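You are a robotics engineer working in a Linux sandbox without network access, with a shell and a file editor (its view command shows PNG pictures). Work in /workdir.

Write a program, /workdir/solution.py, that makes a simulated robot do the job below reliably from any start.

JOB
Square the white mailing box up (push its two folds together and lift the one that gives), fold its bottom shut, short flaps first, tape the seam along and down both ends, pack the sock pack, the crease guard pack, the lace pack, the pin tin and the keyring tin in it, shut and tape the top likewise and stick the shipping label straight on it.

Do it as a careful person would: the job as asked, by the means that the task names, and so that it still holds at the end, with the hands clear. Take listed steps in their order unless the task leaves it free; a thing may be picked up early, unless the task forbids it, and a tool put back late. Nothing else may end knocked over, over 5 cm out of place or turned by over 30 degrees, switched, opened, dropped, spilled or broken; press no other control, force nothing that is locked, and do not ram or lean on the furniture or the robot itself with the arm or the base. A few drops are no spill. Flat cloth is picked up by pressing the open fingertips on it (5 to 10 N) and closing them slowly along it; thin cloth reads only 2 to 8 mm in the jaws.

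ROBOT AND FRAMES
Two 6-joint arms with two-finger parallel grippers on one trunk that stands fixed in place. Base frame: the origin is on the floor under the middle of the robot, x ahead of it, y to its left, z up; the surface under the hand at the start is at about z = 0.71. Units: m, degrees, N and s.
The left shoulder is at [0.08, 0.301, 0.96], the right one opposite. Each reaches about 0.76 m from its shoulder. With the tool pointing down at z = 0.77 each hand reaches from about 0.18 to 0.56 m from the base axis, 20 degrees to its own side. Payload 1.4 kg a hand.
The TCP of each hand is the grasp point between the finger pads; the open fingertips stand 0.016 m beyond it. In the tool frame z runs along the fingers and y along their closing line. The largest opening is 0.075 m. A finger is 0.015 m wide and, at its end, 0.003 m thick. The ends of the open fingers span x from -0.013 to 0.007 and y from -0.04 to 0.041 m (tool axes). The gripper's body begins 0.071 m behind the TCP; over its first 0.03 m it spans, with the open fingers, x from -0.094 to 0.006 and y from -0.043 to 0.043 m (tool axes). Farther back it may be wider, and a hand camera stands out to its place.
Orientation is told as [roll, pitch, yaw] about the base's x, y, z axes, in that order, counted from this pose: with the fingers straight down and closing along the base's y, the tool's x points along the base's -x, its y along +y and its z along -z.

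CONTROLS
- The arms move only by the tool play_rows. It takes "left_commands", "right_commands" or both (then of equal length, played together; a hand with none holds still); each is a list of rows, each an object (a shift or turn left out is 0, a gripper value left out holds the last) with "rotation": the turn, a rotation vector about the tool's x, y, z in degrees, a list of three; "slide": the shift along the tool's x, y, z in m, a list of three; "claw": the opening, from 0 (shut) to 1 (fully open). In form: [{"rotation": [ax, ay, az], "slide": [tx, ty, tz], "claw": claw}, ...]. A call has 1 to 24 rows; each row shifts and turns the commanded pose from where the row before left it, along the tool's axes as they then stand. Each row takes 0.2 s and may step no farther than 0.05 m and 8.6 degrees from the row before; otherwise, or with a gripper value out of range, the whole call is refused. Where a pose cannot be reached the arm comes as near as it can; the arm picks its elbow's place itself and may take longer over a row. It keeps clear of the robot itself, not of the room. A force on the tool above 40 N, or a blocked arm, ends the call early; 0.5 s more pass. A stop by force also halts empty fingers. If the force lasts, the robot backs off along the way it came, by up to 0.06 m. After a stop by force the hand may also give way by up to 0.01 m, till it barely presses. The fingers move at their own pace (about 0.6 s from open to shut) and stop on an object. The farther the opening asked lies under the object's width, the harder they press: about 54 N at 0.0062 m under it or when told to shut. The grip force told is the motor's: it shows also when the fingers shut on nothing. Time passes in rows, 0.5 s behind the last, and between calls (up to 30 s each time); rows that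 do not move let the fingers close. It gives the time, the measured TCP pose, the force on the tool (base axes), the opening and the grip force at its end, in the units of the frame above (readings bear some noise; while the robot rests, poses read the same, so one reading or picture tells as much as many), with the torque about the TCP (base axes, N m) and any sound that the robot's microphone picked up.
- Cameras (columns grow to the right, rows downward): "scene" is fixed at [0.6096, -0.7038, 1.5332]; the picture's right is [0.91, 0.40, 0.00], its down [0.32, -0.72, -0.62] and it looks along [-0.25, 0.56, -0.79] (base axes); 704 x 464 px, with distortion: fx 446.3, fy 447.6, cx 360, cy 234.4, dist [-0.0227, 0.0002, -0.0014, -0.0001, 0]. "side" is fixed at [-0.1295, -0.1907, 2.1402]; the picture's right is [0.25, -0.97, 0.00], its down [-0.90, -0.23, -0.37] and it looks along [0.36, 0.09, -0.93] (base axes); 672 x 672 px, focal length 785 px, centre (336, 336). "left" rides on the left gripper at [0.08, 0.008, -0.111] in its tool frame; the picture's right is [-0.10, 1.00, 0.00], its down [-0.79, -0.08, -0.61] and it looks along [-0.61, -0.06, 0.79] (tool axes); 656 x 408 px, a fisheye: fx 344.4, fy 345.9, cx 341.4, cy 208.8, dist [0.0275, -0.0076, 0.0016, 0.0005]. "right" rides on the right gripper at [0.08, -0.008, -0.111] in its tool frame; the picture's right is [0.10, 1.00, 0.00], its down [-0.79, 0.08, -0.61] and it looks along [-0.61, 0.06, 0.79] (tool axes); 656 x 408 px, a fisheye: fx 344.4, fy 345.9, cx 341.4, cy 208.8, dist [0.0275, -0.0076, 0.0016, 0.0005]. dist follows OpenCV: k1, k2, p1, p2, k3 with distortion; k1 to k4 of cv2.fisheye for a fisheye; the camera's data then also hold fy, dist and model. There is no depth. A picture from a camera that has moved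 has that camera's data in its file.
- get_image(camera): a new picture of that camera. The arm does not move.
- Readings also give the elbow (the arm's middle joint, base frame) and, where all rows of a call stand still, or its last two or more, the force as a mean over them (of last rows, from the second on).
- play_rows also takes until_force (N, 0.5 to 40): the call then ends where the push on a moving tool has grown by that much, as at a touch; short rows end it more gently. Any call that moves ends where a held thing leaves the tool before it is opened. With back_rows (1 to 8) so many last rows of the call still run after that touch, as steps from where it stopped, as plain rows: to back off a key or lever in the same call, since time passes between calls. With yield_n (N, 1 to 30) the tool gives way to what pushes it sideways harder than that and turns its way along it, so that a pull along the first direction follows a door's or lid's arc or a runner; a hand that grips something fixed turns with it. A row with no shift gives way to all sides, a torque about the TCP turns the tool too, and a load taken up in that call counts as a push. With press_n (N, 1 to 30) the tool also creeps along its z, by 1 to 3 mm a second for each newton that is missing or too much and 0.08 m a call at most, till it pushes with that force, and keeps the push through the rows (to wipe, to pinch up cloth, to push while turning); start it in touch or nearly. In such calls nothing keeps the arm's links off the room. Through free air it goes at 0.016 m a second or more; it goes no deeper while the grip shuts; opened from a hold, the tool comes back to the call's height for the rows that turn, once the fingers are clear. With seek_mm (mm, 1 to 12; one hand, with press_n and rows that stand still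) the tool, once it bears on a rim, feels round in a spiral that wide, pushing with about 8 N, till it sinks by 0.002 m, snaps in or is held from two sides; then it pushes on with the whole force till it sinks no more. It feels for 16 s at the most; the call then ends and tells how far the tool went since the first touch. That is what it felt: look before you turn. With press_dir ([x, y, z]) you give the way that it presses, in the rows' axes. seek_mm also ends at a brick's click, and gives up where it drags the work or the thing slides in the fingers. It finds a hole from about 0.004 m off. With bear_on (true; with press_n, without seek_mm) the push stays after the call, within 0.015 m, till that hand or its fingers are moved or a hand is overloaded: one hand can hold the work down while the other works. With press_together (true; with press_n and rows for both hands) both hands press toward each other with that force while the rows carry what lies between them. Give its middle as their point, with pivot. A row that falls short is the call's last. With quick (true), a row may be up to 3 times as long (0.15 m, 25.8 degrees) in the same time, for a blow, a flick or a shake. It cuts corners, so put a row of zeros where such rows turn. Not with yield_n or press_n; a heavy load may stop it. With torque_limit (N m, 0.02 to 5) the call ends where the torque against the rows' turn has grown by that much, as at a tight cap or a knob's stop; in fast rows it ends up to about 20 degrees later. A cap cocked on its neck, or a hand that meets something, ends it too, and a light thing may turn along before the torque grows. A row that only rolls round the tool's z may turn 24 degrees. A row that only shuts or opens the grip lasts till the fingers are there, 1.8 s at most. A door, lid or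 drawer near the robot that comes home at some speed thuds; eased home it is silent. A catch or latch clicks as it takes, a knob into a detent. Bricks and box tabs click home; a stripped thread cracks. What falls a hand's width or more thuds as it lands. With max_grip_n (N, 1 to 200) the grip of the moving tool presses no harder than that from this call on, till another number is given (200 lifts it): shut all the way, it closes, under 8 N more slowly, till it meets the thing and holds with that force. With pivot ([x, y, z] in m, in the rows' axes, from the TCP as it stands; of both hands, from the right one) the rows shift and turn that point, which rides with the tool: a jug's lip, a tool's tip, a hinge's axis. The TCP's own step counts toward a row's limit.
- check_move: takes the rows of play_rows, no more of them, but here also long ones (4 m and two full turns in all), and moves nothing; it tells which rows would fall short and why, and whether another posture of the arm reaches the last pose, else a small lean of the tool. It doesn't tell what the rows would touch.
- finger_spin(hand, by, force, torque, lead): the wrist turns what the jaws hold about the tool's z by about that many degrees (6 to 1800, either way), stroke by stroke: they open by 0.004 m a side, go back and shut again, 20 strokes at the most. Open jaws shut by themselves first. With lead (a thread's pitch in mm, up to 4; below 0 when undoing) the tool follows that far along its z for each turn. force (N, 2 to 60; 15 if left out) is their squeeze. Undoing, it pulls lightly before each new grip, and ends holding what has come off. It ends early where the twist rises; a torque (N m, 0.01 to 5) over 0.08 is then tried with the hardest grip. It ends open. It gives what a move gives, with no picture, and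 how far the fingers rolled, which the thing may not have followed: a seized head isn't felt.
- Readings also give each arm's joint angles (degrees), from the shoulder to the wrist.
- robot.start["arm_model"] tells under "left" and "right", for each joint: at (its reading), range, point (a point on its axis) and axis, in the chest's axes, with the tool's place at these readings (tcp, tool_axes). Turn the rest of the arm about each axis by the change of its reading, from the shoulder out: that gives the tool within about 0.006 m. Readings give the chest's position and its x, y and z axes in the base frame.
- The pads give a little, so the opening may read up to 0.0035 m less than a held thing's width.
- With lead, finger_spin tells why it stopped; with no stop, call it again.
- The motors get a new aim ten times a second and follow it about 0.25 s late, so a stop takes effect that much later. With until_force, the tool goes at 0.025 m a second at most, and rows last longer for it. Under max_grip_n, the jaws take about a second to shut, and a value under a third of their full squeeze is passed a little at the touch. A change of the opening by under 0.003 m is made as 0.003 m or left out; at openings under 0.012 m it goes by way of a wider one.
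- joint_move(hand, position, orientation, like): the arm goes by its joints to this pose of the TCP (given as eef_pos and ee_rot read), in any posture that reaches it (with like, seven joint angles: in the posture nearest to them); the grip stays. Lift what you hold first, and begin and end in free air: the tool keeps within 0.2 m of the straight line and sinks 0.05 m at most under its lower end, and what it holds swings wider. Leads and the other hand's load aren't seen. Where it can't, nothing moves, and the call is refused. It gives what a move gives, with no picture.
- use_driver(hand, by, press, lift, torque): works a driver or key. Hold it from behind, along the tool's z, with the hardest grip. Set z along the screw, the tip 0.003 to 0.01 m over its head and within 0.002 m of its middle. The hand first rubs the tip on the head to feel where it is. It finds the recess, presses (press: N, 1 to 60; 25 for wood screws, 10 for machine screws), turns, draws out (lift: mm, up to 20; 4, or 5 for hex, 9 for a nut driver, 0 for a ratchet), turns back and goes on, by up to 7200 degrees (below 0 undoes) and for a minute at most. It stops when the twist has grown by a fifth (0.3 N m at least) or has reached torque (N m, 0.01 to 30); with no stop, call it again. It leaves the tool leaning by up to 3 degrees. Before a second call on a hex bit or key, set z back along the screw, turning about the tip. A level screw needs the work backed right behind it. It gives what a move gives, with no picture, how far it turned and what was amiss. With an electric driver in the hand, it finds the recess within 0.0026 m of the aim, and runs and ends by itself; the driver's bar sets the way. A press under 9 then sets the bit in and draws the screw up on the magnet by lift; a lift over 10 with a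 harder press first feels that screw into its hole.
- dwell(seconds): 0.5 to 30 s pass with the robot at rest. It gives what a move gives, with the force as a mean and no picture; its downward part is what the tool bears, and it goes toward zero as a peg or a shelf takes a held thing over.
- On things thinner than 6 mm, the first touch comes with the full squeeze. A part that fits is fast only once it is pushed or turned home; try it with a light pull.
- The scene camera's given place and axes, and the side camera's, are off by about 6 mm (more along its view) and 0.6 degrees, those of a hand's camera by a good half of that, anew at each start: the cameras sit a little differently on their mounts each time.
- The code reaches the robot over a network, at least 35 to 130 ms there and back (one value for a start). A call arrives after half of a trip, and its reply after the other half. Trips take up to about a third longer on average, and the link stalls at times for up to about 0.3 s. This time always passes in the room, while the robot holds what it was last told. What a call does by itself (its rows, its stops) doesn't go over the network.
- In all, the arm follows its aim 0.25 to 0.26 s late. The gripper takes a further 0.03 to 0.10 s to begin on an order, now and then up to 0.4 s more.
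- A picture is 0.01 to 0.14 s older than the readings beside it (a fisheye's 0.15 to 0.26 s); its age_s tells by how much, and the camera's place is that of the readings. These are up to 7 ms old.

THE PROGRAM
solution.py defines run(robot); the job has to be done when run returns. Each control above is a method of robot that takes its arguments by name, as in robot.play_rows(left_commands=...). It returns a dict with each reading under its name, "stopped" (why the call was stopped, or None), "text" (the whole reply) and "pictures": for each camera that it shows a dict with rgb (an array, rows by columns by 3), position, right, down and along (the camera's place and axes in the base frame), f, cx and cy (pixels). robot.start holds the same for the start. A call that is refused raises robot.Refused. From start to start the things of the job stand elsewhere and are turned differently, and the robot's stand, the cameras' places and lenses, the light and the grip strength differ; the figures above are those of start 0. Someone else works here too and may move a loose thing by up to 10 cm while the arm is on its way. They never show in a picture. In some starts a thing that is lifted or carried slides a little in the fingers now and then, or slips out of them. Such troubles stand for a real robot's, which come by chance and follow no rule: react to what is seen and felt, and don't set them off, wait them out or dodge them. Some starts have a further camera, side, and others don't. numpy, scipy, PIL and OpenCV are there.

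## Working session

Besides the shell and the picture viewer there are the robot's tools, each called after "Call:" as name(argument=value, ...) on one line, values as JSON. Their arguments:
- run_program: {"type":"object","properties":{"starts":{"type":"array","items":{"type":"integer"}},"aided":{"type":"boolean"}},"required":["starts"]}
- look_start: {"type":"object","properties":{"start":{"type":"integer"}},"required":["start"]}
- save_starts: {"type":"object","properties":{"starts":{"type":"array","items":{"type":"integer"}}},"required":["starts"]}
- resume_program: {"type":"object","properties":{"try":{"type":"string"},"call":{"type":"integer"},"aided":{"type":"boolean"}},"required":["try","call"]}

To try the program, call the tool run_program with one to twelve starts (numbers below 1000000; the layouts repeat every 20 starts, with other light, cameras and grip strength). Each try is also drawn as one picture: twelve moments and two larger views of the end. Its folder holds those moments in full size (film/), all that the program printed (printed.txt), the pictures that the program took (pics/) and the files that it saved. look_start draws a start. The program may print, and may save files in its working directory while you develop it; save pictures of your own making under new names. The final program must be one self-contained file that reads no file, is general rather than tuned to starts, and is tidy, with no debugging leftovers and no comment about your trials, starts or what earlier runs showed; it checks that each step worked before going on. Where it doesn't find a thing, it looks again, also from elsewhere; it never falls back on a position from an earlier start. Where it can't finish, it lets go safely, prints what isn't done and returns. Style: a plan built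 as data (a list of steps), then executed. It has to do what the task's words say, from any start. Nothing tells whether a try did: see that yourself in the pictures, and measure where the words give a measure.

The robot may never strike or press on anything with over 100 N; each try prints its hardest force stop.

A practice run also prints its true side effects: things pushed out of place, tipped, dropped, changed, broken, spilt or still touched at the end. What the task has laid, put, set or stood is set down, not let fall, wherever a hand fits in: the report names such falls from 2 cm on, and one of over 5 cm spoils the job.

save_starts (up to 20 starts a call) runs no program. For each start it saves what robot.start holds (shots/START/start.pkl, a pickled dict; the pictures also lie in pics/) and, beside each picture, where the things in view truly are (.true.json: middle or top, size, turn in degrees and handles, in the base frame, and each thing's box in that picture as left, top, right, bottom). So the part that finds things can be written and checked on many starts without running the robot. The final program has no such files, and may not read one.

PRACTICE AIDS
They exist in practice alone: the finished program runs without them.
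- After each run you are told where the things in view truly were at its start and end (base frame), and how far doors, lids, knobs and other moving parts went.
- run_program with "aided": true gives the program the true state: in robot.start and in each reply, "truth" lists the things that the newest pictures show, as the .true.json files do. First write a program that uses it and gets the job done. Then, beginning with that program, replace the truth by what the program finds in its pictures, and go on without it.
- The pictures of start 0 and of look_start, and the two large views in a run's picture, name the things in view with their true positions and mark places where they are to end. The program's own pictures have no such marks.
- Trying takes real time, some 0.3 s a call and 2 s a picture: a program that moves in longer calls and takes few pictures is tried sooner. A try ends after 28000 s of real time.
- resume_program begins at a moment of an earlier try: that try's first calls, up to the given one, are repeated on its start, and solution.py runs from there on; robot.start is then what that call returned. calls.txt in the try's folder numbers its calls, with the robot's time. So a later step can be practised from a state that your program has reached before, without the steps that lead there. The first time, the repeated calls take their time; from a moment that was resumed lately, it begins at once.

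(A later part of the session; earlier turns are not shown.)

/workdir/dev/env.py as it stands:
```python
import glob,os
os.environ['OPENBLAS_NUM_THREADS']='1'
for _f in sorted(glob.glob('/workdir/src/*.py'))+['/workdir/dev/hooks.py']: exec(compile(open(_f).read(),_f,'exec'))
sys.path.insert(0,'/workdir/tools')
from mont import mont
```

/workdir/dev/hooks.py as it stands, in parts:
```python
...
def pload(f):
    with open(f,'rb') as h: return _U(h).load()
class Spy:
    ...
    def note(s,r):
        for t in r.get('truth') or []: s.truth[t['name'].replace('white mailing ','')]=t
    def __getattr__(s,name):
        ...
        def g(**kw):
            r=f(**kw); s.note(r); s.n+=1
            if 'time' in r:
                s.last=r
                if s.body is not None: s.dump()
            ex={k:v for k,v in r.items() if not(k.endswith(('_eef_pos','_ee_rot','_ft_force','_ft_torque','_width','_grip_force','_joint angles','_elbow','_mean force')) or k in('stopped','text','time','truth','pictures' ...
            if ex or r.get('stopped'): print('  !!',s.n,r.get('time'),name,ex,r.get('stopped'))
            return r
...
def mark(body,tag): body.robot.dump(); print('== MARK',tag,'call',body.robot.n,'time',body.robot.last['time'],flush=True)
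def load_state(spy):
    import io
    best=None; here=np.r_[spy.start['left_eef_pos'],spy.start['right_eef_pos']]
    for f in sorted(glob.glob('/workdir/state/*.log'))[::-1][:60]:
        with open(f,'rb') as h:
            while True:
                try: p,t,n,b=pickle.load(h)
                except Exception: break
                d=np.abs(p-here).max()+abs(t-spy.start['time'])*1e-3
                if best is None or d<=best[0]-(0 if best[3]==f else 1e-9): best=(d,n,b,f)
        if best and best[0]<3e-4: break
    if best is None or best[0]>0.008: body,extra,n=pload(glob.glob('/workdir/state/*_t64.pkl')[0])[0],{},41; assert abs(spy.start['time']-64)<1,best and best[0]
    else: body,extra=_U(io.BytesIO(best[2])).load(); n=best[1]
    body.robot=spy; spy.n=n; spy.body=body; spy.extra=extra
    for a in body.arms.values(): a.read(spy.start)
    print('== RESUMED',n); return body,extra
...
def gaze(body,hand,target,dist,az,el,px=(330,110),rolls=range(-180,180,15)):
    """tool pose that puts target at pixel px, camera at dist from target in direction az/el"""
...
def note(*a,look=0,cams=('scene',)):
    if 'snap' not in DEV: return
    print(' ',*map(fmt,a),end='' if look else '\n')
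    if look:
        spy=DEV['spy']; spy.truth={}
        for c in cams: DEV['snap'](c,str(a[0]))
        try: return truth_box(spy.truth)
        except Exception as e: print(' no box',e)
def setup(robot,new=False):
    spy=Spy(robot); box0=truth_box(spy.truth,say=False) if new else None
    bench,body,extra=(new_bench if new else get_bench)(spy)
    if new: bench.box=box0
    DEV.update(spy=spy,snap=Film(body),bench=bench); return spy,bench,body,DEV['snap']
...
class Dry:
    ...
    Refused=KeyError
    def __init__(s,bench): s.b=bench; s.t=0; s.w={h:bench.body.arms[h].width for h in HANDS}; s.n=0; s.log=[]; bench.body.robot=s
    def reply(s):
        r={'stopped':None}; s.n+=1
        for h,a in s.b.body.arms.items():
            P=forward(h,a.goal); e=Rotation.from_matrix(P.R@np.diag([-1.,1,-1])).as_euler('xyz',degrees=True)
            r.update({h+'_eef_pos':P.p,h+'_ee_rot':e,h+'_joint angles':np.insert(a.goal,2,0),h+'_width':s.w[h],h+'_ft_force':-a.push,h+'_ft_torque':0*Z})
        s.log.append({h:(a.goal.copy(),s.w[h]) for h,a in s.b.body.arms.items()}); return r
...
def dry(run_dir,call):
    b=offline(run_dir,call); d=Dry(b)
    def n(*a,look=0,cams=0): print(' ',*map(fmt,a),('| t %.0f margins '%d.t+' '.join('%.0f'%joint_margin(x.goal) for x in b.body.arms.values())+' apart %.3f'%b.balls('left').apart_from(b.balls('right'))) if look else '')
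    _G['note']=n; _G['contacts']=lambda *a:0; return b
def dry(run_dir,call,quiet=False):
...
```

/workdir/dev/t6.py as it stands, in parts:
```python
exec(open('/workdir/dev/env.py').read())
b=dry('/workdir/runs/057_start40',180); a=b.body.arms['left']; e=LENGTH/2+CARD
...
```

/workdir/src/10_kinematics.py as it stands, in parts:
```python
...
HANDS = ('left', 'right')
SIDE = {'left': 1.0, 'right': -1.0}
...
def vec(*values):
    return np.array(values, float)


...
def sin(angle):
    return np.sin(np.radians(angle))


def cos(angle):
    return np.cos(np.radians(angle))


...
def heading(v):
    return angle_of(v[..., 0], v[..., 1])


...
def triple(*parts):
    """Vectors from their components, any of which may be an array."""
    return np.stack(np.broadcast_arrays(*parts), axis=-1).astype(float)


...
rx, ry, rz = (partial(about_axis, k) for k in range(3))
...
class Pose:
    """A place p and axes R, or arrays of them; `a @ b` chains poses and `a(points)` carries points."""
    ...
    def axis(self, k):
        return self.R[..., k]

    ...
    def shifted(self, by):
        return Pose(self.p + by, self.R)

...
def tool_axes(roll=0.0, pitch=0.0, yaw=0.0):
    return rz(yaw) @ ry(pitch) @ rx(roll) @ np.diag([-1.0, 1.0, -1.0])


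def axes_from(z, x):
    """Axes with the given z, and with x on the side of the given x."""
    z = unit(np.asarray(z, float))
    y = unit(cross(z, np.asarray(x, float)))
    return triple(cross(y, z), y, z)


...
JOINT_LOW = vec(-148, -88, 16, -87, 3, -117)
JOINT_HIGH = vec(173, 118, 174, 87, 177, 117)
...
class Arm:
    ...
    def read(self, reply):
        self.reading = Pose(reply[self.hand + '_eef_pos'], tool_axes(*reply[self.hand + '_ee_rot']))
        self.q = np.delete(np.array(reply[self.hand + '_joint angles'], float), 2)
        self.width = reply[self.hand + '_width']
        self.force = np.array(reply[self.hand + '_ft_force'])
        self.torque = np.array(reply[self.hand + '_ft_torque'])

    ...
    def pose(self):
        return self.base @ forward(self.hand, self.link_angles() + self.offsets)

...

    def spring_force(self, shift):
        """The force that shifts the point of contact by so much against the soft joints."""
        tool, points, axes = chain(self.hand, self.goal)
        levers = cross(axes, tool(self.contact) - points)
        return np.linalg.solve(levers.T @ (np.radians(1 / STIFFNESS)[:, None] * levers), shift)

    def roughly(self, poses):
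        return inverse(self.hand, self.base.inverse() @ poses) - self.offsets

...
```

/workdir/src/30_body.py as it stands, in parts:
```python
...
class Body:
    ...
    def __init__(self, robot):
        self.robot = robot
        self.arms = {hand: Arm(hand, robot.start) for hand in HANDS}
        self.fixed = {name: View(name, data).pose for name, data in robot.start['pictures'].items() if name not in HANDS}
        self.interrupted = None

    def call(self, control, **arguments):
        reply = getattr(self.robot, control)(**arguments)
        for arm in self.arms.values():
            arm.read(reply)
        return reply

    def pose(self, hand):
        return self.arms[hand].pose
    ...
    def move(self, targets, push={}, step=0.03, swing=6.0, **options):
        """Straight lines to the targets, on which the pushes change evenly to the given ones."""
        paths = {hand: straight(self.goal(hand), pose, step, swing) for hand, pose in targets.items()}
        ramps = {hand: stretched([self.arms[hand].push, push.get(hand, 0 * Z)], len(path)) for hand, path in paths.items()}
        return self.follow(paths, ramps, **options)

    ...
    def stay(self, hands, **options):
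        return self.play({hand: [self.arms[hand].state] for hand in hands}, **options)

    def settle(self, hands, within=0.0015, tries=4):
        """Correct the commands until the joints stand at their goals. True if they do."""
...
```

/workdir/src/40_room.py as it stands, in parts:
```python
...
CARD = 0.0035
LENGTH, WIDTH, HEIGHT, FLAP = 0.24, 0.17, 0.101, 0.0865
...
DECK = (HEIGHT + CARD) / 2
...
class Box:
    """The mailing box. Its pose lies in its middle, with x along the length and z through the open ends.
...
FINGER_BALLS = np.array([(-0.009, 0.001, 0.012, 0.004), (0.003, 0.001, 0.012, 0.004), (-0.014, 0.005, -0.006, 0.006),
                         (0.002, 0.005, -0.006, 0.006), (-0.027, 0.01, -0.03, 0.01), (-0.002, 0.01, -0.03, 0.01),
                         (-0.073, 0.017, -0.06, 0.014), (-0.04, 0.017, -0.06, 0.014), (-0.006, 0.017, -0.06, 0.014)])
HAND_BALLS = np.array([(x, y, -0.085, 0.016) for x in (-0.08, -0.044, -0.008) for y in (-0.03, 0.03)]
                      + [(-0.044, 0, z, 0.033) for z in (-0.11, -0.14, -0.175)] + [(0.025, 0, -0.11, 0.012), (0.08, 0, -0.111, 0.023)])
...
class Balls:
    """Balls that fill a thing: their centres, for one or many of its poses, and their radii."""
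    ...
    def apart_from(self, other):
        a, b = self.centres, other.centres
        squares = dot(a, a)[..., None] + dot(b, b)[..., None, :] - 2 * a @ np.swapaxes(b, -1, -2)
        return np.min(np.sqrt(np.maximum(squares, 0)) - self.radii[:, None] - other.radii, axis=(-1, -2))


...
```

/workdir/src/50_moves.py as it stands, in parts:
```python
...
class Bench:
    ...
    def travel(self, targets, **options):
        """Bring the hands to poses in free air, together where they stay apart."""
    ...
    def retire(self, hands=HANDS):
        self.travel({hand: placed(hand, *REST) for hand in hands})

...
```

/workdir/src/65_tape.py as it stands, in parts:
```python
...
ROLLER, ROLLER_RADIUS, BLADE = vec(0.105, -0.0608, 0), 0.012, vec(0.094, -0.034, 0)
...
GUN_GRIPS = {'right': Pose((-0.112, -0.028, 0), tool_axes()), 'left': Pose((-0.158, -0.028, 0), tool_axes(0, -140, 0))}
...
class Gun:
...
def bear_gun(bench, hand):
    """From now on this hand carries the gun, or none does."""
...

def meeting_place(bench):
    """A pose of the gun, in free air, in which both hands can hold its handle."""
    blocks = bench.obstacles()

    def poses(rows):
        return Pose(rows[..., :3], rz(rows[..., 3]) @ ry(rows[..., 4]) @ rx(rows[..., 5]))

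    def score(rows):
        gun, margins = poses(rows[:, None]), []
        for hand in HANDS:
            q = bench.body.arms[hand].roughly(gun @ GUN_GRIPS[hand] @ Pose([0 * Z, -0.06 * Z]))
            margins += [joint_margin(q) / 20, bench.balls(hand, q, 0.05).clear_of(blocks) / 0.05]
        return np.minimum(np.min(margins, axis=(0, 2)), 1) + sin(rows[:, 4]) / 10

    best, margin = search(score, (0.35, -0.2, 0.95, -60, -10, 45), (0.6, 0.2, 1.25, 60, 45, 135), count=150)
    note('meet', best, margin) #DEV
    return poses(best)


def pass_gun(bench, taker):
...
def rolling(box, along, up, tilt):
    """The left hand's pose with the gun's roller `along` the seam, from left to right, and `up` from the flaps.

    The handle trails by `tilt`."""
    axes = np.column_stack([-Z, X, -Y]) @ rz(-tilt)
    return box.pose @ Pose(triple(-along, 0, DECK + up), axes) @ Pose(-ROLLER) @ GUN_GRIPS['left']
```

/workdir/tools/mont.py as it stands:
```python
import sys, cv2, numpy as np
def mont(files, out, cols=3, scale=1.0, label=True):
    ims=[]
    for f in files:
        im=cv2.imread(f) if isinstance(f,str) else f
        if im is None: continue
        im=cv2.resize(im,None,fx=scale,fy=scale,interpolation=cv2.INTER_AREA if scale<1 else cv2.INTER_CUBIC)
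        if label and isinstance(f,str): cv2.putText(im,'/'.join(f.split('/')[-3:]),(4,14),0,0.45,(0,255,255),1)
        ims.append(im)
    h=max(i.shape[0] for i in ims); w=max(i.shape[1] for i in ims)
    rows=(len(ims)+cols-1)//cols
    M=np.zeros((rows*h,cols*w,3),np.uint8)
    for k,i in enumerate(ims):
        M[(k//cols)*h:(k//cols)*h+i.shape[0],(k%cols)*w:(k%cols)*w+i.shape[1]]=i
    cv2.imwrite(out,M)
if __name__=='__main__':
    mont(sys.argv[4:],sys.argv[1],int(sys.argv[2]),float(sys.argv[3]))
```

Call:
resume_program(try="057_start40", call=180, aided=true)

```text
start 40: the program crashed; ended at 384 s after 42 calls; force stops 0; side effects: tape gun is still touched; picture: runs/061_start40/film.png
truly, at the start (base frame, m): white mailing box middle [0.335, 0.035, 0.712], turned -90.0 degrees; sock pack middle [0.445, 0.37, 0.735], turned -90.0 degrees; white mailing box inside top [0.29, 0.035, 0.798], turned -90.0 degrees; crease guard pack middle [0.35, 0.375, 0.733], turned -90.0 degrees; lace pack middle [0.26, 0.38, 0.729], turned -90.0 degrees; pin tin middle [0.405, 0.25, 0.729], turned -90.0 degrees; keyring tin middle [0.29, 0.255, 0.727], turned -90.0 degrees; shipping label middle [0.37, -0.512, 0.791], turned -90.0 degrees; white mailing box front bottom flap middle [0.241, 0.035, 0.712], turned to 0.0 degrees (shut 90.0, open 0.0); white mailing box left bottom flap middle [0.245, 0.07, 0.719], turned to 0.0 degrees (shut 90.0, open 0.0); white mailing box left wall middle [0.335, 0.07, 0.719], turned to 2.0 degrees (shut 90.0, open 0.0); white mailing box back bottom flap middle [0.241, -0.135, 0.722], turned to 0.0 degrees (shut 90.0, open 0.0); white mailing box back wall middle [0.335, -0.135, 0.722], turned to 178.0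 degrees (shut 90.0, open 0.0); white mailing box right bottom flap middle [0.245, -0.17, 0.715], turned to -0.0 degrees (shut 90.0, open 0.0); white mailing box right wall middle [0.335, -0.17, 0.715], turned to 2.0 degrees (shut 90.0, open 0.0); white mailing box front top flap middle [0.429, 0.035, 0.712], turned to 0.0 degrees (shut 90.0, open 0.0)
truly, at the end (base frame, m): white mailing box middle [0.267, -0.023, 0.846], turned -85.0 degrees; sock pack middle [0.445, 0.37, 0.735], turned -90.0 degrees; white mailing box inside top [0.354, -0.016, 0.891], turned -85.0 degrees; crease guard pack middle [0.35, 0.375, 0.733], turned -90.0 degrees; lace pack middle [0.26, 0.38, 0.729], turned -90.0 degrees; pin tin middle [0.405, 0.25, 0.729], turned -90.0 degrees; keyring tin middle [0.29, 0.255, 0.727], turned -90.0 degrees; shipping label middle [0.37, -0.512, 0.791], turned -90.0 degrees; red tape gun middle [0.364, -0.124, 0.992], turned -81.0 degrees; white mailing box right bottom flap middle [0.36, -0.095, 0.892], turned to 91.1 degrees (shut 90.0, open 0.0); white mailing box front bottom flap middle [0.31, -0.02, 0.897], turned to 90.3 degrees (shut 90.0, open 0.0); white mailing box back bottom flap middle [0.397, -0.012, 0.897], turned to 90.3 degrees (shut 90.0, open 0.0); white mailing box right wall middle [0.364, -0.138, 0.846], turned to 89.9 degrees (shut 90.0, open 0.0); white mailing box left bottom flap middle [0.347, 0.062, 0.892], turned to 91.1 degrees (shut 90.0, open 0.0); label feeder middle [0.396, -0.512, 0.753], turned -90.0 degrees; white mailing box back wall middle [0.44, -0.009, 0.846], turned to 90.1 degrees (shut 90.0, open 0.0)
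truly, parts that move: white mailing box front bottom flap turns from 90 (shut) to 0 (open) degrees: 0 at the start, 0 to 90.4 on the way, 90.3 at the end; white mailing box left bottom flap turns from 90 (shut) to 0 (open) degrees: 0 at the start, 0 to 91.1 on the way, 91.1 at the end; white mailing box left wall turns from 90 (shut) to 0 (open) degrees: 2 at the start, 2 to 89.9 on the way, 89.9 at the end; white mailing box back bottom flap turns from 90 (shut) to 0 (open) degrees: 0 at the start, 0 to 90.3 on the way, 90.3 at the end; white mailing box back wall turns from 90 (shut) to 0 (open) degrees: 178 at the start, 90 to 178 on the way, 90.1 at the end; white mailing box right bottom flap turns from 90 (shut) to 0 (open) degrees: -0 at the start, -0 to 91.1 on the way, 91.1 at the end; white mailing box right wall turns from 90 (shut) to 0 (open) degrees: 2 at the start, 2 to 90 on the way, 89.9 at the end; white mailing box front top flap turns from 90 (shut) to 0 (open) degrees: 0 at the start, 0 to 0 on the way, 0 at the end
. 15.] ext [-0.4 -0.3  6.4]
  !! 212 361.7 play_rows {'heard': 'rip'} None
   42 12 at [39.  2. 14.] ext [-0.4 -0.4  6.4]
  !! 213 363.3 play_rows {'heard': 'rip'} None
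   65 12 at [62.  2. 14.] ext [-0.4 -0.3  6.5]
  !! 214 364.9 play_rows {'heard': 'rip'} None
   88 12 at [83.  1. 13.] ext [-0.5 -0.3  6.5]
  !! 215 366.6 play_rows {'heard': 'rip'} None
   112 12 at [106.   2.  14.] ext [-0.5 -0.2  6.6]
   112 12 at [108.   3.  14.] ext [-0.4 -0.1  0.6]
  end   box [ 0.353 -0.016  0.846] u [-0.08  1.    0.  ] w [-0.  0. -1.] yaw 94.8 corner 90.1 fit mm 0.7/6 B:91,91,90,90 T:0,0,0,0
== MARK end call 218 time 368.2
   144 10 at [148.   5.  14.] ext [-0.1  0.1  0.4]
   170 4 at [172.   1.   9.] ext [-0.2  0.1  0.6]
   194 -3 at [200.  -0.   4.] ext [-0.2  0.1  0.8]
  out   box [ 0.354 -0.016  0.846] u [-0.08  1.    0.  ] w [ 0.  0. -1.] yaw 94.8 corner 90.1 fit mm 0.8/6 B:91,91,90,90 T:0,0,0,0
== MARK out call 223 time 374.2
   194 -10 at [197.   1. -13.] ext [ 0.7 -0.4 -1. ]
   192 -18 at [195.   1. -22.] ext [ 0.9 -0.4 -1.3]
   190 -25 at [197.  -0. -24.] ext [ 0.7 -0.3 -0.7]
  !! 230 382.2 play_rows {'heard': 'snap'} None
   187 -31 at [200.  -2. -23.] ext [ 0.5 -0.2  0. ]
   184 -38 at [204.  -4. -21.] ext [ 0.4 -0.1  0.7]
Traceback (most recent call last):
  File "solution.py", line 1573, in run
    spy,bench,body,snap=setup(robot); go(bench,snap)
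                                      ~~^^^^^^^^^^^^
  File "solution.py", line 1571, in go
    body.move({'left':body.goal('left').shifted(-0.04*u+0.04*Z)},step=0.008); body.move({'left':body.goal('left').shifted(0.1*Z)},step=0.015); note('away',look=1,cams=C); mark(body,'away')
    ~~~~~~~~~^^^^^^^^^^^^^^^^^^^^^^^^^^^^^^^^^^^^^^^^^^^^^^^^^^^^^^^^^^^^^^^
  File "solution.py", line 627, in move
    return self.follow(paths, ramps, **options)
           ~~~~~~~~~~~^^^^^^^^^^^^^^^^^^^^^^^^^
  File "solution.py", line 621, in follow
    return self.play({hand: self.states(hand, poses, push.get(hand, 0 * Z)) for hand, poses in paths.items()}, **options)
                            ~~~~~~~~~~~^^^^^^^^^^^^^^^^^^^^^^^^^^^^^^^^^^^^
  File "solution.py", line 616, in states
    raise Failed(f'the {hand} hand cannot reach where it has to go')
<run_path>.Failed: the left hand cannot reach where it has to go
```

```bash
cd /workdir && grep -v '!!' runs/061_start40/printed.txt | head -16 | cut -c1-100; tools/z 4 side 230 130 420 340 1.65; cp view/a.png view/b.png; python3 - <<'E'
import cv2,glob,numpy as np
f=sorted(glob.glob('runs/061_start40/film/*.png')); a=cv2.imread('view/b.png')
c=cv2.resize(cv2.imread(f[-1])[110:310,280:490],None,fx=1.65,fy=1.65,interpolation=cv2.INTER_CUBIC)
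row=np.zeros((c.shape[0],a.shape[1],3),np.uint8); row[:,:c.shape[1]]=c
cv2.imwrite('view/a.png',np.vstack([a,row]))
E
```

```text
== RESUMED 191
   -136 -30 at [-138.   -2.  -27.] ext [-1.8  1.1  2.5]
   -136 -30 at [-139.   -2.  -28.] ext [-5.9  1.1  2.3]
   -136 -18 at [-139.   -0.  -25.] ext [-2.1 -1.5 -3.1]
   -136 -6 at [-139.    1.  -13.] ext [-2.5 -1.2 -2.6]
   -136 -6 at [-136.    1.   -7.] ext [ 0.1 -0.4 -0.8]
   -134 12 at [-135.   -3.   10.] ext [ 1.2 -1.1 -1.9]
   -124 18 at [-125.   -1.   16.] ext [ 1.  -0.9 -1.6]
   -104 17 at [-104.    3.   15.] ext [ 0.4 -0.3 -0.7]
   -104 12 at [-102.   -1.   14.] ext [ 0.  -0.   0.7]
   -104 12 at [-104.   -4.   14.] ext [ 0.2 -0.3  5.8]
   -86 12 at [-89.  -7.  15.] ext [-0.1 -0.5  5.9]
   -68 12 at [-75.  -7.  15.] ext [-0.8 -0.5  6.5]
   -50 12 at [-57.  -5.  14.] ext [-0.5 -0.8  6.1]
  alone   box [ 0.354 -0.016  0.846] u [-0.08  1.   -0.  ] w [ 0. -0. -1.] yaw 94.8 corner 90.1 fit 
== MARK alone call 208 time 354.7
8
```

View /workdir/view/a.png

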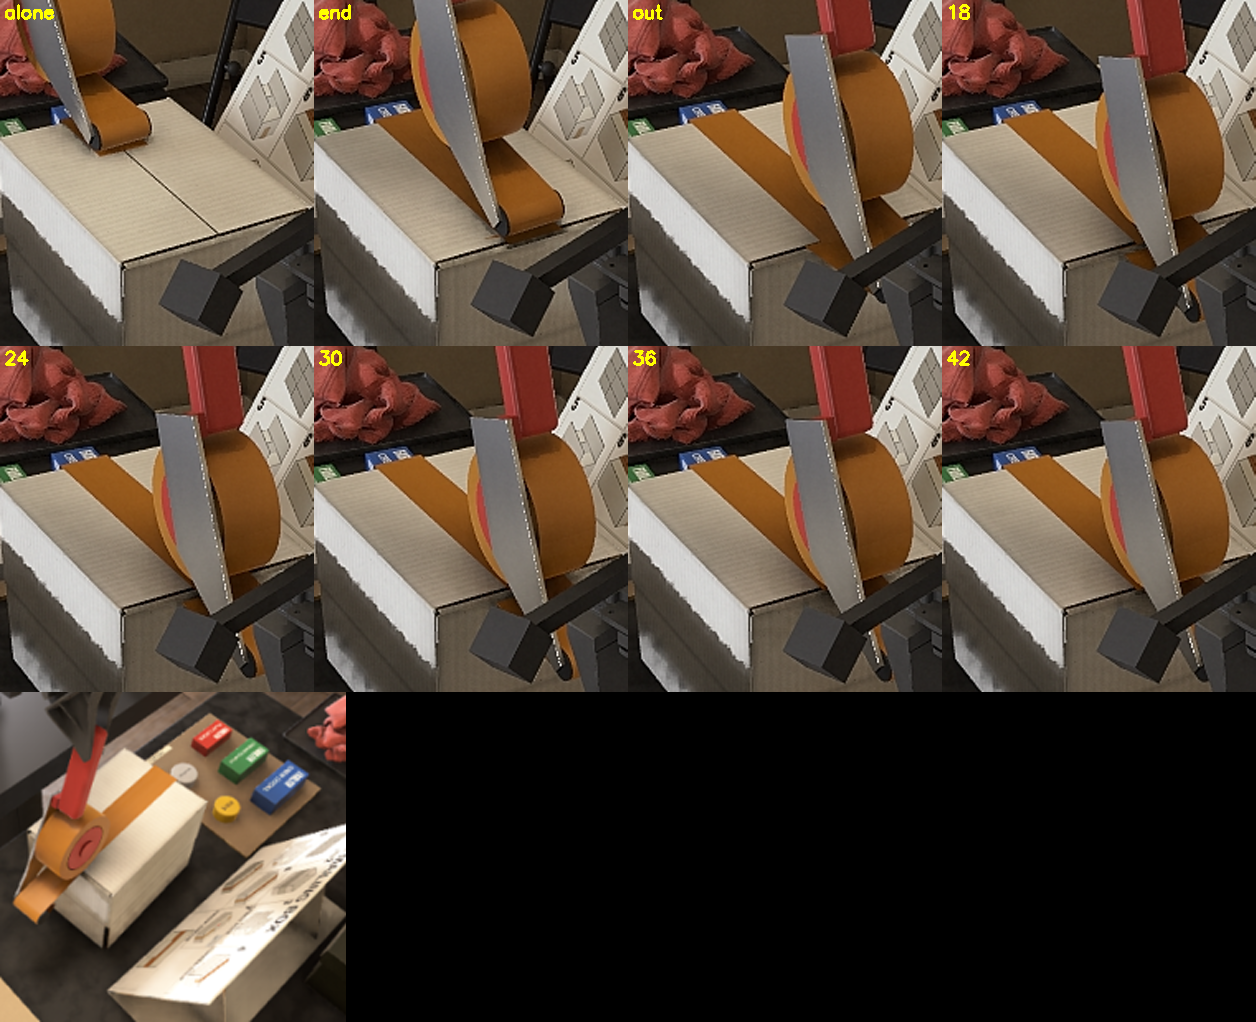

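```bash
cd /workdir
python3 - <<'E'
p='src/30_body.py'; s=open(p).read()
s=s.replace("        self.interrupted = None\n","        self.interrupted = None\n        self.sounds = []\n")
s=s.replace("""            arm.read(reply)
        return reply
""","""            arm.read(reply)
        self.sounds.append(str(reply.get('heard')))
        return reply
""")
open(p,'w').write(s)
p='src/10_kinematics.py'; s=open(p).read()
a=s.index('    def spring_force'); b=s.index('    def roughly')
sf=s[a:b]; s=s[:a]+s[b:]; open(p,'w').write(s)
open('dev/hooks.py','a').write('\n'+'\n'.join(l[4:] for l in sf.splitlines())+'\nArm.spring_force=spring_force\n')
p='dev/hooks.py'; s=open(p).read()
s=s.replace("    body.robot=spy; spy.n=n;","    body.sounds=[]; body.robot=spy; spy.n=n;").replace("or 'allow a turn' in k","or 'allow a turn' in k or (k,str(v))==('heard','rip')")
s=s.replace("bench.body.robot=s\n","bench.body.robot=s; bench.body.sounds=[]\n")
open(p,'w').write(s)
p='src/65_tape.py'; s=open(p).read()
s=s.replace('''def meeting_place''','''def put_gun_back(bench, home):
    body, grip = bench.body, home @ GUN_GRIPS['right']
    bench.travel({'right': grip.shifted(0.09 * Z)})
    body.move({'right': grip.shifted(0.012 * Z)}, step=0.015)
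    body.settle(['right'], 0.003)
    body.move({'right': grip}, step=0.004)
    bear_gun(bench, None)
    body.stay(['right'], rest=2)
    body.grip(['right'], 0.05)
    body.move({'right': grip @ Pose(-0.07 * Z)}, step=0.015)
    bench.things['gun'] = Gun(home)


def meeting_place''')
open(p,'w').write(s)
E
cat > dev/x25.py <<'E'
GUN0=Pose((0.3996,-0.3551,0.745))
def run(robot):
    spy,bench,body,snap=setup(robot); box=bench.box; e=LENGTH/2+CARD; u=box.pose.axis(0); v=box.pose.axis(1)
    body.move({'left':rolling(box,e+0.08,0.05,32)},step=0.01); note('up',look=1,cams=('scene','side'))
    pass_gun(bench,'right'); put_gun_back(bench,GUN0); bench.retire(); note('back',look=1,cams=('scene','side')); print(spy.truth.get('red tape gun')); mark(body,'back')
    for az in (0,35):
        P={h:gaze(body,h,box.pose((SIDE[h]*e,0,0.02)),0.2,heading(SIDE[h]*u)+SIDE[h]*az,35)[1] for h in HANDS}
        bench.travel(P,claw=0.075,rest=3); note('ends',look=1,cams=HANDS)
E
python3 tools/build.py hooks.py x25.py; tail -3 runs/061_start40/calls.txt
```

```text
220 382.4 s get_image
221 384.2 s play_rows
222 384.4 s get_image
```

Call:
resume_program(try="061_start40", call=221, aided=true)

```text
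start 40: the program ran to its end; ended at 453 s after 42 calls; force stops 0; side effects: none; picture: runs/062_start40/film.png
truly, at the start (base frame, m): white mailing box middle [0.335, 0.035, 0.712], turned -90.0 degrees; sock pack middle [0.445, 0.37, 0.735], turned -90.0 degrees; white mailing box inside top [0.29, 0.035, 0.798], turned -90.0 degrees; crease guard pack middle [0.35, 0.375, 0.733], turned -90.0 degrees; lace pack middle [0.26, 0.38, 0.729], turned -90.0 degrees; pin tin middle [0.405, 0.25, 0.729], turned -90.0 degrees; keyring tin middle [0.29, 0.255, 0.727], turned -90.0 degrees; shipping label middle [0.37, -0.512, 0.791], turned -90.0 degrees; white mailing box front bottom flap middle [0.241, 0.035, 0.712], turned to 0.0 degrees (shut 90.0, open 0.0); white mailing box left bottom flap middle [0.245, 0.07, 0.719], turned to 0.0 degrees (shut 90.0, open 0.0); white mailing box left wall middle [0.335, 0.07, 0.719], turned to 2.0 degrees (shut 90.0, open 0.0); white mailing box back bottom flap middle [0.241, -0.135, 0.722], turned to 0.0 degrees (shut 90.0, open 0.0); white mailing box back wall middle [0.335, -0.135, 0.722], turned to 178.0 degrees (shut 90.0, open 0.0); white mailing box right bottom flap middle [0.245, -0.17, 0.715], turned to -0.0 degrees (shut 90.0, open 0.0); white mailing box right wall middle [0.335, -0.17, 0.715], turned to 2.0 degrees (shut 90.0, open 0.0); white mailing box front top flap middle [0.429, 0.035, 0.712], turned to 0.0 degrees (shut 90.0, open 0.0)
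truly, at the end (base frame, m): white mailing box middle [0.267, -0.023, 0.846], turned -85.0 degrees; sock pack middle [0.445, 0.37, 0.735], turned -90.0 degrees; white mailing box inside top [0.354, -0.016, 0.891], turned -85.0 degrees; crease guard pack middle [0.35, 0.375, 0.733], turned -90.0 degrees; lace pack middle [0.26, 0.38, 0.729], turned -90.0 degrees; pin tin middle [0.405, 0.25, 0.729], turned -90.0 degrees; keyring tin middle [0.29, 0.255, 0.727], turned -90.0 degrees; shipping label middle [0.37, -0.512, 0.791], turned -90.0 degrees; white mailing box right bottom flap middle [0.36, -0.095, 0.892], turned to 91.1 degrees (shut 90.0, open 0.0); white mailing box left wall middle [0.344, 0.105, 0.846], turned to 89.9 degrees (shut 90.0, open 0.0); white mailing box right wall middle [0.364, -0.138, 0.846], turned to 89.9 degrees (shut 90.0, open 0.0); white mailing box left bottom flap middle [0.347, 0.062, 0.892], turned to 91.1 degrees (shut 90.0, open 0.0); white mailing box front bottom flap middle [0.31, -0.02, 0.897], turned to 90.3 degrees (shut 90.0, open 0.0); white mailing box back bottom flap middle [0.397, -0.012, 0.897], turned to 90.3 degrees (shut 90.0, open 0.0); white mailing box left top flap middle [0.344, 0.105, 0.757], turned to -0.0 degrees (shut 90.0, open 0.0); white mailing box right top flap middle [0.364, -0.138, 0.757], turned to -0.0 degrees (shut 90.0, open 0.0)
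truly, parts that move: white mailing box front bottom flap turns from 90 (shut) to 0 (open) degrees: 0 at the start, 0 to 90.4 on the way, 90.3 at the end; white mailing box left bottom flap turns from 90 (shut) to 0 (open) degrees: 0 at the start, 0 to 91.1 on the way, 91.1 at the end; white mailing box left wall turns from 90 (shut) to 0 (open) degrees: 2 at the start, 2 to 89.9 on the way, 89.9 at the end; white mailing box back bottom flap turns from 90 (shut) to 0 (open) degrees: 0 at the start, 0 to 90.3 on the way, 90.3 at the end; white mailing box back wall turns from 90 (shut) to 0 (open) degrees: 178 at the start, 90 to 178 on the way, 90.1 at the end; white mailing box right bottom flap turns from 90 (shut) to 0 (open) degrees: -0 at the start, -0 to 91.1 on the way, 91.1 at the end; white mailing box right wall turns from 90 (shut) to 0 (open) degrees: 2 at the start, 2 to 90 on the way, 89.9 at the end; white mailing box front top flap turns from 90 (shut) to 0 (open) degrees: 0 at the start, 0 to 1.1 on the way, 1.1 at the end
== RESUMED 232
  up   box [ 0.354 -0.016  0.846] u [-0.08  1.    0.  ] w [ 0.  0. -1.] yaw 94.8 corner 90.1 fit mm 0.8/6 B:91,91,90,90 T:0,0,0,0
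  meet [  0.438  -0.155   1.072 -39.642  40.51   60.431] 1.065
  offered   box [ 0.354 -0.016  0.846] u [-0.08  1.   -0.  ] w [ 0. -0. -1.] yaw 94.8 corner 90.1 fit mm 0.7/9 B:91,91,90,90 T:0,-0,0,0
  handle right 0.0219
  back   box [ 0.354 -0.017  0.846] u [-0.08  1.   -0.  ] w [ 0. -0. -1.] yaw 94.6 corner 90.1 fit mm 0.8/4 B:0,91,0,0 T:0,-0,0,0
{'name': 'red tape gun', 'centre': [0.355, -0.367, 0.745], 'size': [0.307, 0.125, 0.058], 'yaw': 0.0, 'tilt': 0, 'foot_top_z': [0.716, 0.774], 'handles': [[0.262, -0.384, 0.745]]}
== MARK back call 268 time 443.3
  ends   box [ 0.354 -0.016  0.846] u [-0.08  1.   -0.  ] w [ 0. -0. -1.] yaw 94.7 corner 90.1 fit mm 0.9/9 B:91,91,90,90 T:-0,-0,0,0
  ends   box [ 0.354 -0.016  0.846] u [-0.08  1.   -0.  ] w [ 0. -0. -1.] yaw 94.7 corner 90.1 fit mm 0.9/9 B:91,91,90,90 T:-0,-0,0,0
```

```bash
cd /workdir && tools/v 3 0.64 1 5 6 7 8 9 10
```

```text
11
```

View /workdir/view/a.png

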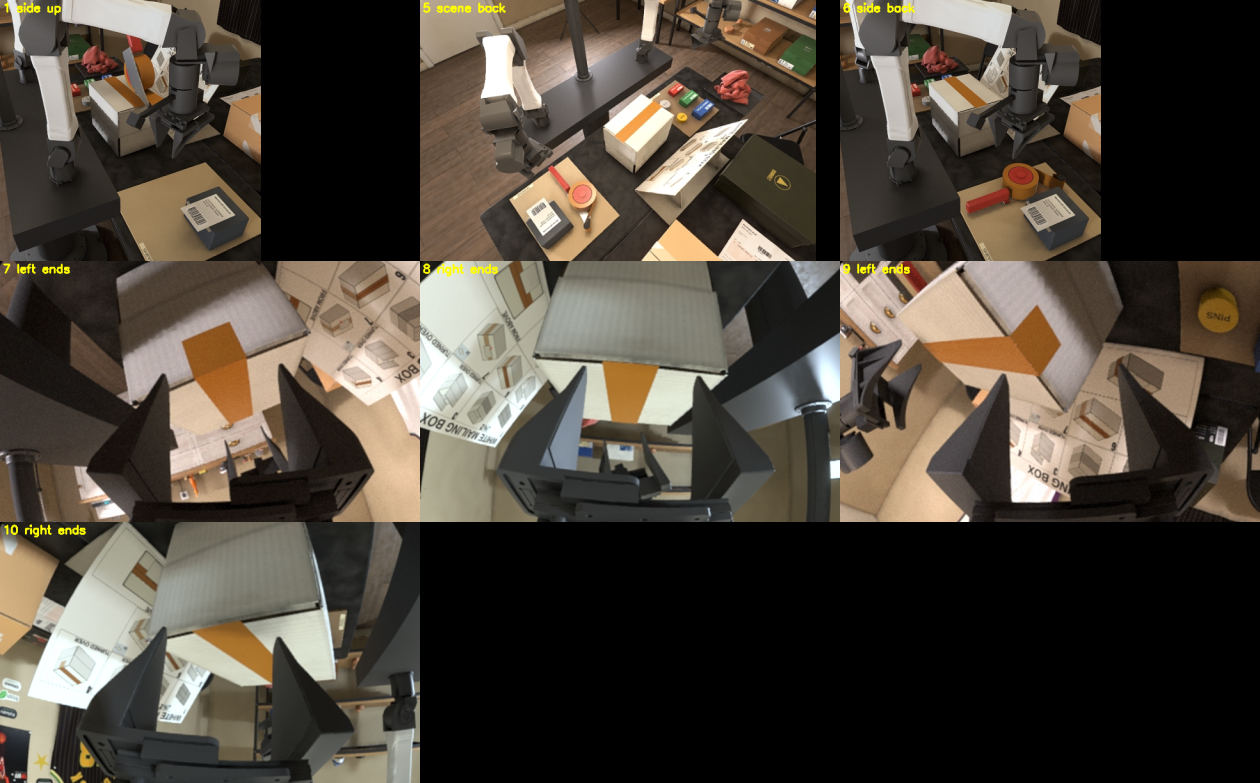

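```bash
cd /workdir && python3 - <<'E'
exec(open('/workdir/dev/env.py').read())
A=pload('runs/061_start40/views.pkl'); B=pload('runs/062_start40/views.pkl')
def cr(v,x0,y0,w,h,s,g=0.7):
    im=cv2.cvtColor(v.rgb,cv2.COLOR_RGB2BGR)[y0:y0+h,x0:x0+w]; im=(255*(im/255.)**g).astype(np.uint8); im=cv2.resize(im,None,fx=s,fy=s,interpolation=cv2.INTER_CUBIC); cv2.putText(im,v.tag,(4,18),0,0.6,(0,255,255),2); return im
S=[v for v in A if v.name=='side'][2:7]; C=[v for v in A if v.name=='scene'][-1:]+[v for v in B if v.name=='scene'][:1]
ims=[cr(v,320,240,100,100,3.1) for v in S+[B[1]]]+[cr(v,285,190,100,100,3.1) for v in C]
mont(ims,'view/a.png',4,1.0)
E
```

```text
(no output)
```

View /workdir/view/a.png

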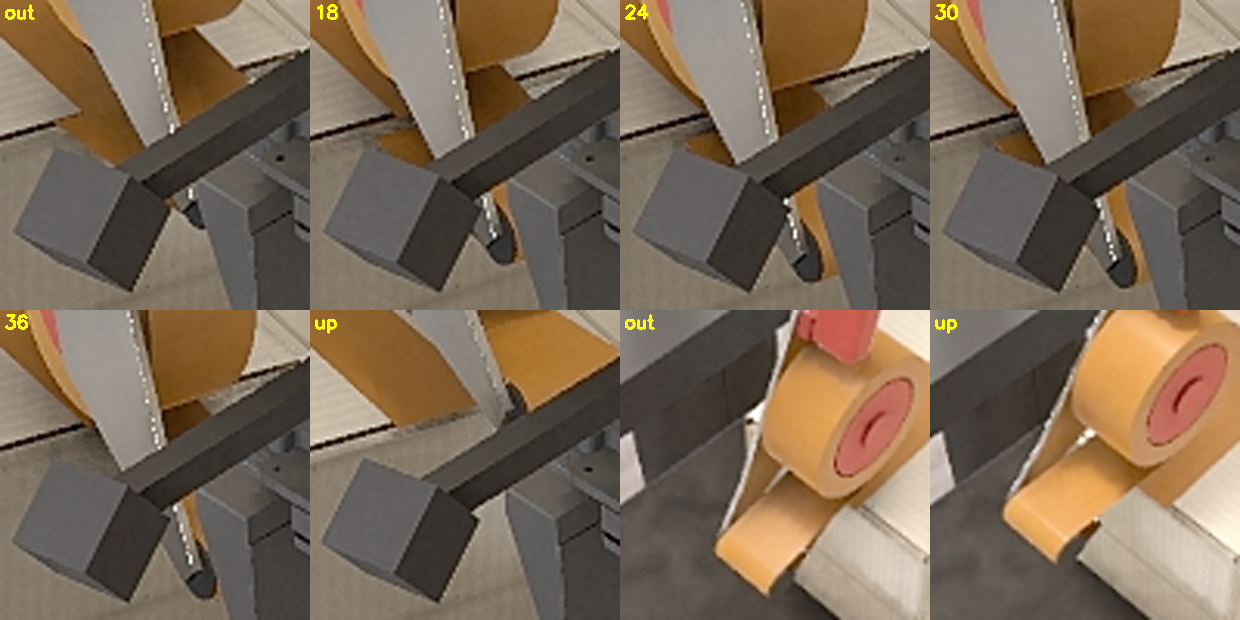

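```bash
cd /workdir
cat > dev/t7.py <<'E'
exec(open('/workdir/dev/env.py').read())
b=dry('/workdir/runs/057_start40',180); a=b.body.arms['left']; e=LENGTH/2+CARD
def gun(box,x,up,lead): return box.pose@Pose(triple(x,0,DECK+up),np.column_stack([-Z,-X,Y])@rz(lead))@Pose(-ROLLER)
def m(q):
    d=np.minimum(q-JOINT_LOW,JOINT_HIGH-q); return d.min(),d.argmin()+1
def best(box,G,x,up,leads):
    r=[(m(a.roughly(gun(box,x,up,t)@G)),t) for t in leads]; (d,j),t=max(r); return '%3.0f(j%d,%d)'%(d,j,t)
grips={'b%d'%be:Pose((-0.16,-0.028,0),axes_from(vec(sin(be),0,-cos(be)),vec(cos(be),0,sin(be)))) for be in (40,60,75,90)}
grips.update({'a%d%s'%(al,'+-'[s<0]):Pose((-0.16,-0.028,0),axes_from(vec(cos(al),sin(al),0),s*vec(-sin(al),cos(al),0))) for al in (-40,0,30,60) for s in (1,-1)})
for n,G in grips.items():
  for z in (0.846,0.762):
    print(n,z,' | '.join(' '.join([best(box,G,-e-.012,-.03,(25,30,35,40)),best(box,G,0,.012,(30,45,60)),best(box,G,e+.012,-.045,(55,60,70,80))]) for box in [Box(Pose((x,y,z),rz(90))) for x,y in ((.31,-.1),(.31,.05),(.41,-.1),(.41,.05))]))
E
python3 dev/t7.py
```

```text
b40 0.846  48(j6,35)  56(j3,45)  28(j3,55) |  54(j4,35)  46(j4,45)  19(j5,55) |  56(j6,40)  63(j6,45)  40(j3,55) |  64(j3,40)  57(j5,45)  24(j5,55)
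b40 0.762  49(j4,25)  56(j4,30)  10(j3,55) |  58(j5,25)  48(j3,30)  19(j5,55) |  58(j6,30)  62(j4,30)  26(j3,55) |  65(j4,25)  59(j3,30)  24(j5,55)
b60 0.846  48(j4,40)  44(j4,45)  30(j5,55) |  45(j4,40)  22(j4,45)  -4(j4,55) |  45(j4,40)  44(j4,45)  33(j5,55) |  46(j4,40)  29(j4,45)  10(j4,55)
b60 0.762  51(j6,35)  48(j3,45)  30(j5,55) |  55(j3,35)  40(j4,45)  14(j4,55) |  59(j6,40)  63(j5,45)  33(j5,55) |  64(j3,40)  45(j5,45)  27(j5,55)
b75 0.846  37(j4,40)  34(j5,60)  17(j4,55) |  31(j4,40)   2(j4,45) -18(j4,55) |  25(j4,40)  33(j5,60)  22(j4,55) |  26(j4,40)   4(j4,60) -19(j4,55)
b75 0.762  56(j6,40)  48(j4,45)  30(j5,55) |  50(j4,40)  21(j4,45)  -0(j4,55) |  48(j4,40)  44(j4,45)  31(j5,55) |  46(j4,40)  23(j4,45)  -0(j4,55)
b90 0.846  21(j4,40)  24(j4,60)  -3(j4,55) |  14(j4,40) -17(j4,45) -30(j4,55) | -37(j3,40)  15(j4,60)  -8(j4,55) |  -1(j4,40) -28(j4,60) -60(j4,55)
b90 0.762  42(j4,40)  31(j4,45)  15(j4,55) |  33(j4,40)   3(j4,45) -13(j4,55) |  25(j4,40)  27(j5,60)  10(j4,55) |  22(j4,40)  -3(j4,45) -24(j4,55)
a-40+ 0.846 -53(j4,40)   3(j4,60)  17(j4,80) | -17(j4,40)  -9(j4,60)  -3(j4,80) | -67(j3,40)  -3(j4,60)  14(j4,80) | -48(j4,40) -12(j4,60) -10(j4,70)
a-40+ 0.762 -29(j6,40)   5(j6,60)  35(j4,80) | -13(j6,40)  11(j4,60)  14(j4,60) | -45(j3,40)  10(j6,60)  29(j4,80) |  -4(j6,40)   9(j4,60)   9(j4,60)
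a-40- 0.846 -70(j3,40)   1(j4,60)  10(j6,80) | -32(j4,40)  -9(j4,60)  -6(j4,60) | -84(j3,40) -12(j4,60)  12(j4,80) | -57(j4,40) -15(j4,60)  -9(j4,70)
a-40- 0.762 -49(j3,40)  20(j4,60)  24(j4,60) |  -0(j4,40)  10(j4,60)  10(j6,55) | -70(j3,40)  13(j4,60)  25(j6,70) | -25(j4,40)   7(j4,60)  10(j4,55)
a0+ 0.846 -28(j6,40)  16(j6,60)  -2(j4,55) |  -2(j6,40) -16(j4,45) -24(j4,55) | -18(j6,40)  18(j6,60)  -2(j4,55) |   5(j6,40) -18(j4,45) -33(j4,55)
a0+ 0.762 -28(j6,40)  16(j6,60)  18(j4,55) |  -2(j6,40)   3(j4,30)  -8(j4,55) | -18(j6,40)  18(j6,60)  15(j4,55) |   5(j6,40)   3(j4,45) -15(j4,55)
a0- 0.846  18(j4,40)  25(j4,60)  -6(j4,55) |  14(j4,40) -18(j4,45) -33(j4,55) | -39(j3,40)  17(j4,60)  -7(j4,55) |   1(j4,40) -27(j4,45) -40(j4,55)
a0- 0.762  40(j4,40)  31(j4,45)  11(j6,55) |  34(j4,40)   3(j4,30) -24(j6,55) |  25(j4,40)  28(j5,60)  12(j4,55) |  25(j4,40)  -1(j4,45) -19(j4,55)
a30+ 0.846 -39(j6,25) -20(j6,45) -24(j4,55) | -14(j6,40)  -9(j4,30) -41(j4,55) | -31(j6,25) -10(j6,45) -34(j4,55) |  -5(j6,40) -11(j4,30) -57(j4,55)
a30+ 0.762 -39(j6,25) -20(j6,45)  -9(j4,55) | -14(j6,40)  10(j4,30) -29(j4,55) | -31(j6,25) -10(j6,45) -22(j4,55) |  -5(j6,40)   9(j4,30) -47(j4,55)
a30- 0.846  49(j4,30)  30(j4,30) -47(j6,55) |  38(j4,30) -11(j4,30) -56(j4,55) |  41(j5,35)  16(j5,45) -49(j4,55) |  28(j5,35) -22(j4,30) -72(j4,55)
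a30- 0.762  57(j5,25)  40(j5,30) -42(j4,80) |  45(j5,25)   9(j4,30) -55(j6,55) |  45(j5,30)  35(j5,30) -43(j6,55) |  40(j5,25)   5(j4,30) -56(j4,55)
a60+ 0.846 -49(j6,40) -31(j4,45) -121(j4,80) | -32(j6,40) -55(j4,30) -58(j4,55) | -45(j6,40) -29(j4,45) -96(j4,80) | -24(j6,40) -66(j4,30) -81(j4,55)
a60+ 0.762 -49(j6,40) -55(j4,45) -117(j4,80) | -47(j4,40) -37(j4,30) -51(j4,55) | -45(j6,40) -45(j4,45) -90(j4,80) | -36(j4,40) -50(j4,30) -62(j4,80)
a60- 0.846  46(j5,25)  23(j5,30) -68(j4,60) |  26(j5,25) -75(j4,30) -72(j4,55) |  36(j5,25)  16(j5,30) -91(j4,55) |  19(j5,25) -85(j4,30) -81(j4,80)
a60- 0.762  46(j5,25)  23(j5,30) -57(j4,60) |  26(j5,25) -60(j6,30) -61(j4,55) |  36(j5,25)  17(j5,30) -82(j4,55) |  19(j5,25) -66(j4,30) -57(j4,80)
```

```bash
cd /workdir && cat > dev/t8.py <<'E'
exec(open('/workdir/dev/env.py').read())
def hb(P,w):
    f=np.repeat(FINGER_BALLS+(0,w/2,0,0),2,axis=0); f[::2,1]*=-1; h=np.vstack([f,HAND_BALLS]); return Balls(P(h[:,:3]),h[:,3])
def L(x,be): return Pose((x,-0.028,0),axes_from(vec(sin(be),0,-cos(be)),vec(cos(be),0,sin(be))))
def R(x,be): return Pose((x,-0.028,0),tool_axes(0,-be,0))
def gap(l,r):
    a=min(hb(l@Pose(-d*Z),w).apart_from(hb(r,0.022)) for d in (0,.02,.04) for w in (.022,.06)); b=min(hb(r@Pose(-d*Z),w).apart_from(hb(l,0.022)) for d in (0,.02,.04,.06) for w in (.022,.05)); return a,b
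print('old',gap(GUN_GRIPS['left'],GUN_GRIPS['right']))
def roll(r,w=0.045):
    B=hb(r,w); c=B.centres; d=np.stack([np.hypot(c[:,0],c[:,1])-0.053,np.abs(c[:,2])-0.028]); return (np.linalg.norm(d.clip(0),axis=0)+d.max(0).clip(None,0)-B.radii).min()
for xr,br in ((-.112,0),(-.095,0),(-.085,0),(-.112,-10),(-.10,-10),(-.12,-15),(-.085,10)):
    print('R',xr,br,'roll %.0f'%(1000*roll(R(xr,br))),' '.join('%d:%.0f/%.0f'%(be,*(1000*np.array(gap(L(-.172,be),R(xr,br))))) for be in (45,50,55,60,65,70,80)))
E
python3 dev/t8.py; sed -i 's/for be in (40,60,75,90)/for be in (50,55,60,65,70)/; s/^grips.update.*//; s/-0.16,/-0.172,/; s/(55,60,70,80)/(52,55,60,70)/' dev/t7.py; python3 dev/t7.py
```

```text
old (np.float64(0.024246321048065678), np.float64(0.02424632104806568))
R -0.112 0 roll 18 45:-22/-42 50:-20/-32 55:-15/-21 60:-7/-9 65:2/2 70:11/11 80:31/31
R -0.095 0 roll 5 45:-15/-27 50:-9/-15 55:-0/-4 60:9/7 65:18/18 70:28/28 80:47/47
R -0.085 0 roll -4 45:-8/-17 50:0/-5 55:9/6 60:19/17 65:28/28 70:38/38 80:57/57
R -0.112 -10 roll 4 45:-21/-21 50:-11/-11 55:-0/-0 60:11/11 65:21/21 70:32/32 80:36/36
R -0.1 -10 roll 4 45:-10/-10 50:1/1 55:12/12 60:23/23 65:33/33 70:44/44 80:48/48
R -0.12 -15 roll -3 45:-20/-20 50:-9/-9 55:3/3 60:14/14 65:25/25 70:27/27 80:28/28
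R -0.085 10 roll 2 45:-5/-42 50:-2/-30 55:2/-18 60:8/-7 65:15/5 70:22/16 80:38/37
b50 0.846  50(j6,40)  49(j4,45)  36(j5,52) |  50(j4,40)  32(j4,45)   7(j4,52) |  53(j4,40)  53(j4,45)  40(j5,52) |  55(j4,40)  41(j4,45)  27(j5,52)
b50 0.762  50(j6,30)  46(j4,30)  25(j3,52) |  56(j4,30)  43(j3,45)  25(j5,52) |  58(j6,35)  57(j3,45)  40(j3,52) |  64(j3,35)  48(j5,45)  27(j5,52)
b55 0.846  50(j4,40)  45(j4,45)  34(j5,52) |  47(j4,40)  25(j4,45)   1(j4,52) |  48(j4,40)  48(j4,45)  38(j5,52) |  49(j4,40)  33(j4,45)  18(j4,52)
b55 0.762  51(j6,35)  46(j3,45)  30(j3,52) |  53(j3,35)  43(j4,45)  19(j4,52) |  58(j6,40)  62(j3,45)  38(j5,52) |  61(j4,35)  46(j5,45)  28(j5,52)
b60 0.846  46(j4,40)  44(j3,60)  33(j5,52) |  42(j4,40)  19(j4,45)  -5(j4,52) |  43(j4,40)  42(j5,60)  36(j5,52) |  43(j4,40)  25(j4,45)   8(j4,52)
b60 0.762  52(j6,35)  50(j3,45)  33(j5,52) |  54(j4,35)  37(j4,45)  13(j4,52) |  59(j6,40)  61(j4,45)  36(j5,52) |  62(j4,40)  44(j5,45)  26(j4,52)
b65 0.846  43(j4,40)  40(j5,60)  28(j4,52) |  38(j4,40)  12(j4,45) -10(j4,52) |  37(j4,40)  38(j5,60)  35(j5,52) |  37(j4,40)  22(j4,60)  -2(j4,52)
b65 0.762  53(j6,40)  53(j3,45)  33(j5,52) |  52(j3,40)  30(j4,45)   8(j4,52) |  58(j4,40)  55(j4,45)  35(j5,52) |  56(j4,40)  36(j4,45)  16(j4,52)
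b70 0.846  39(j4,40)  36(j5,60)  20(j4,52) |  33(j4,40)   5(j4,45) -15(j4,52) |  30(j4,40)  35(j5,60)  28(j4,55) |  30(j4,40)  10(j4,60) -12(j4,52)
b70 0.762  55(j6,40)  51(j4,45)  33(j5,52) |  52(j4,40)  24(j4,45)   3(j4,52) |  52(j4,40)  48(j4,45)  34(j5,52) |  50(j4,40)  28(j4,45)   7(j4,52)
```

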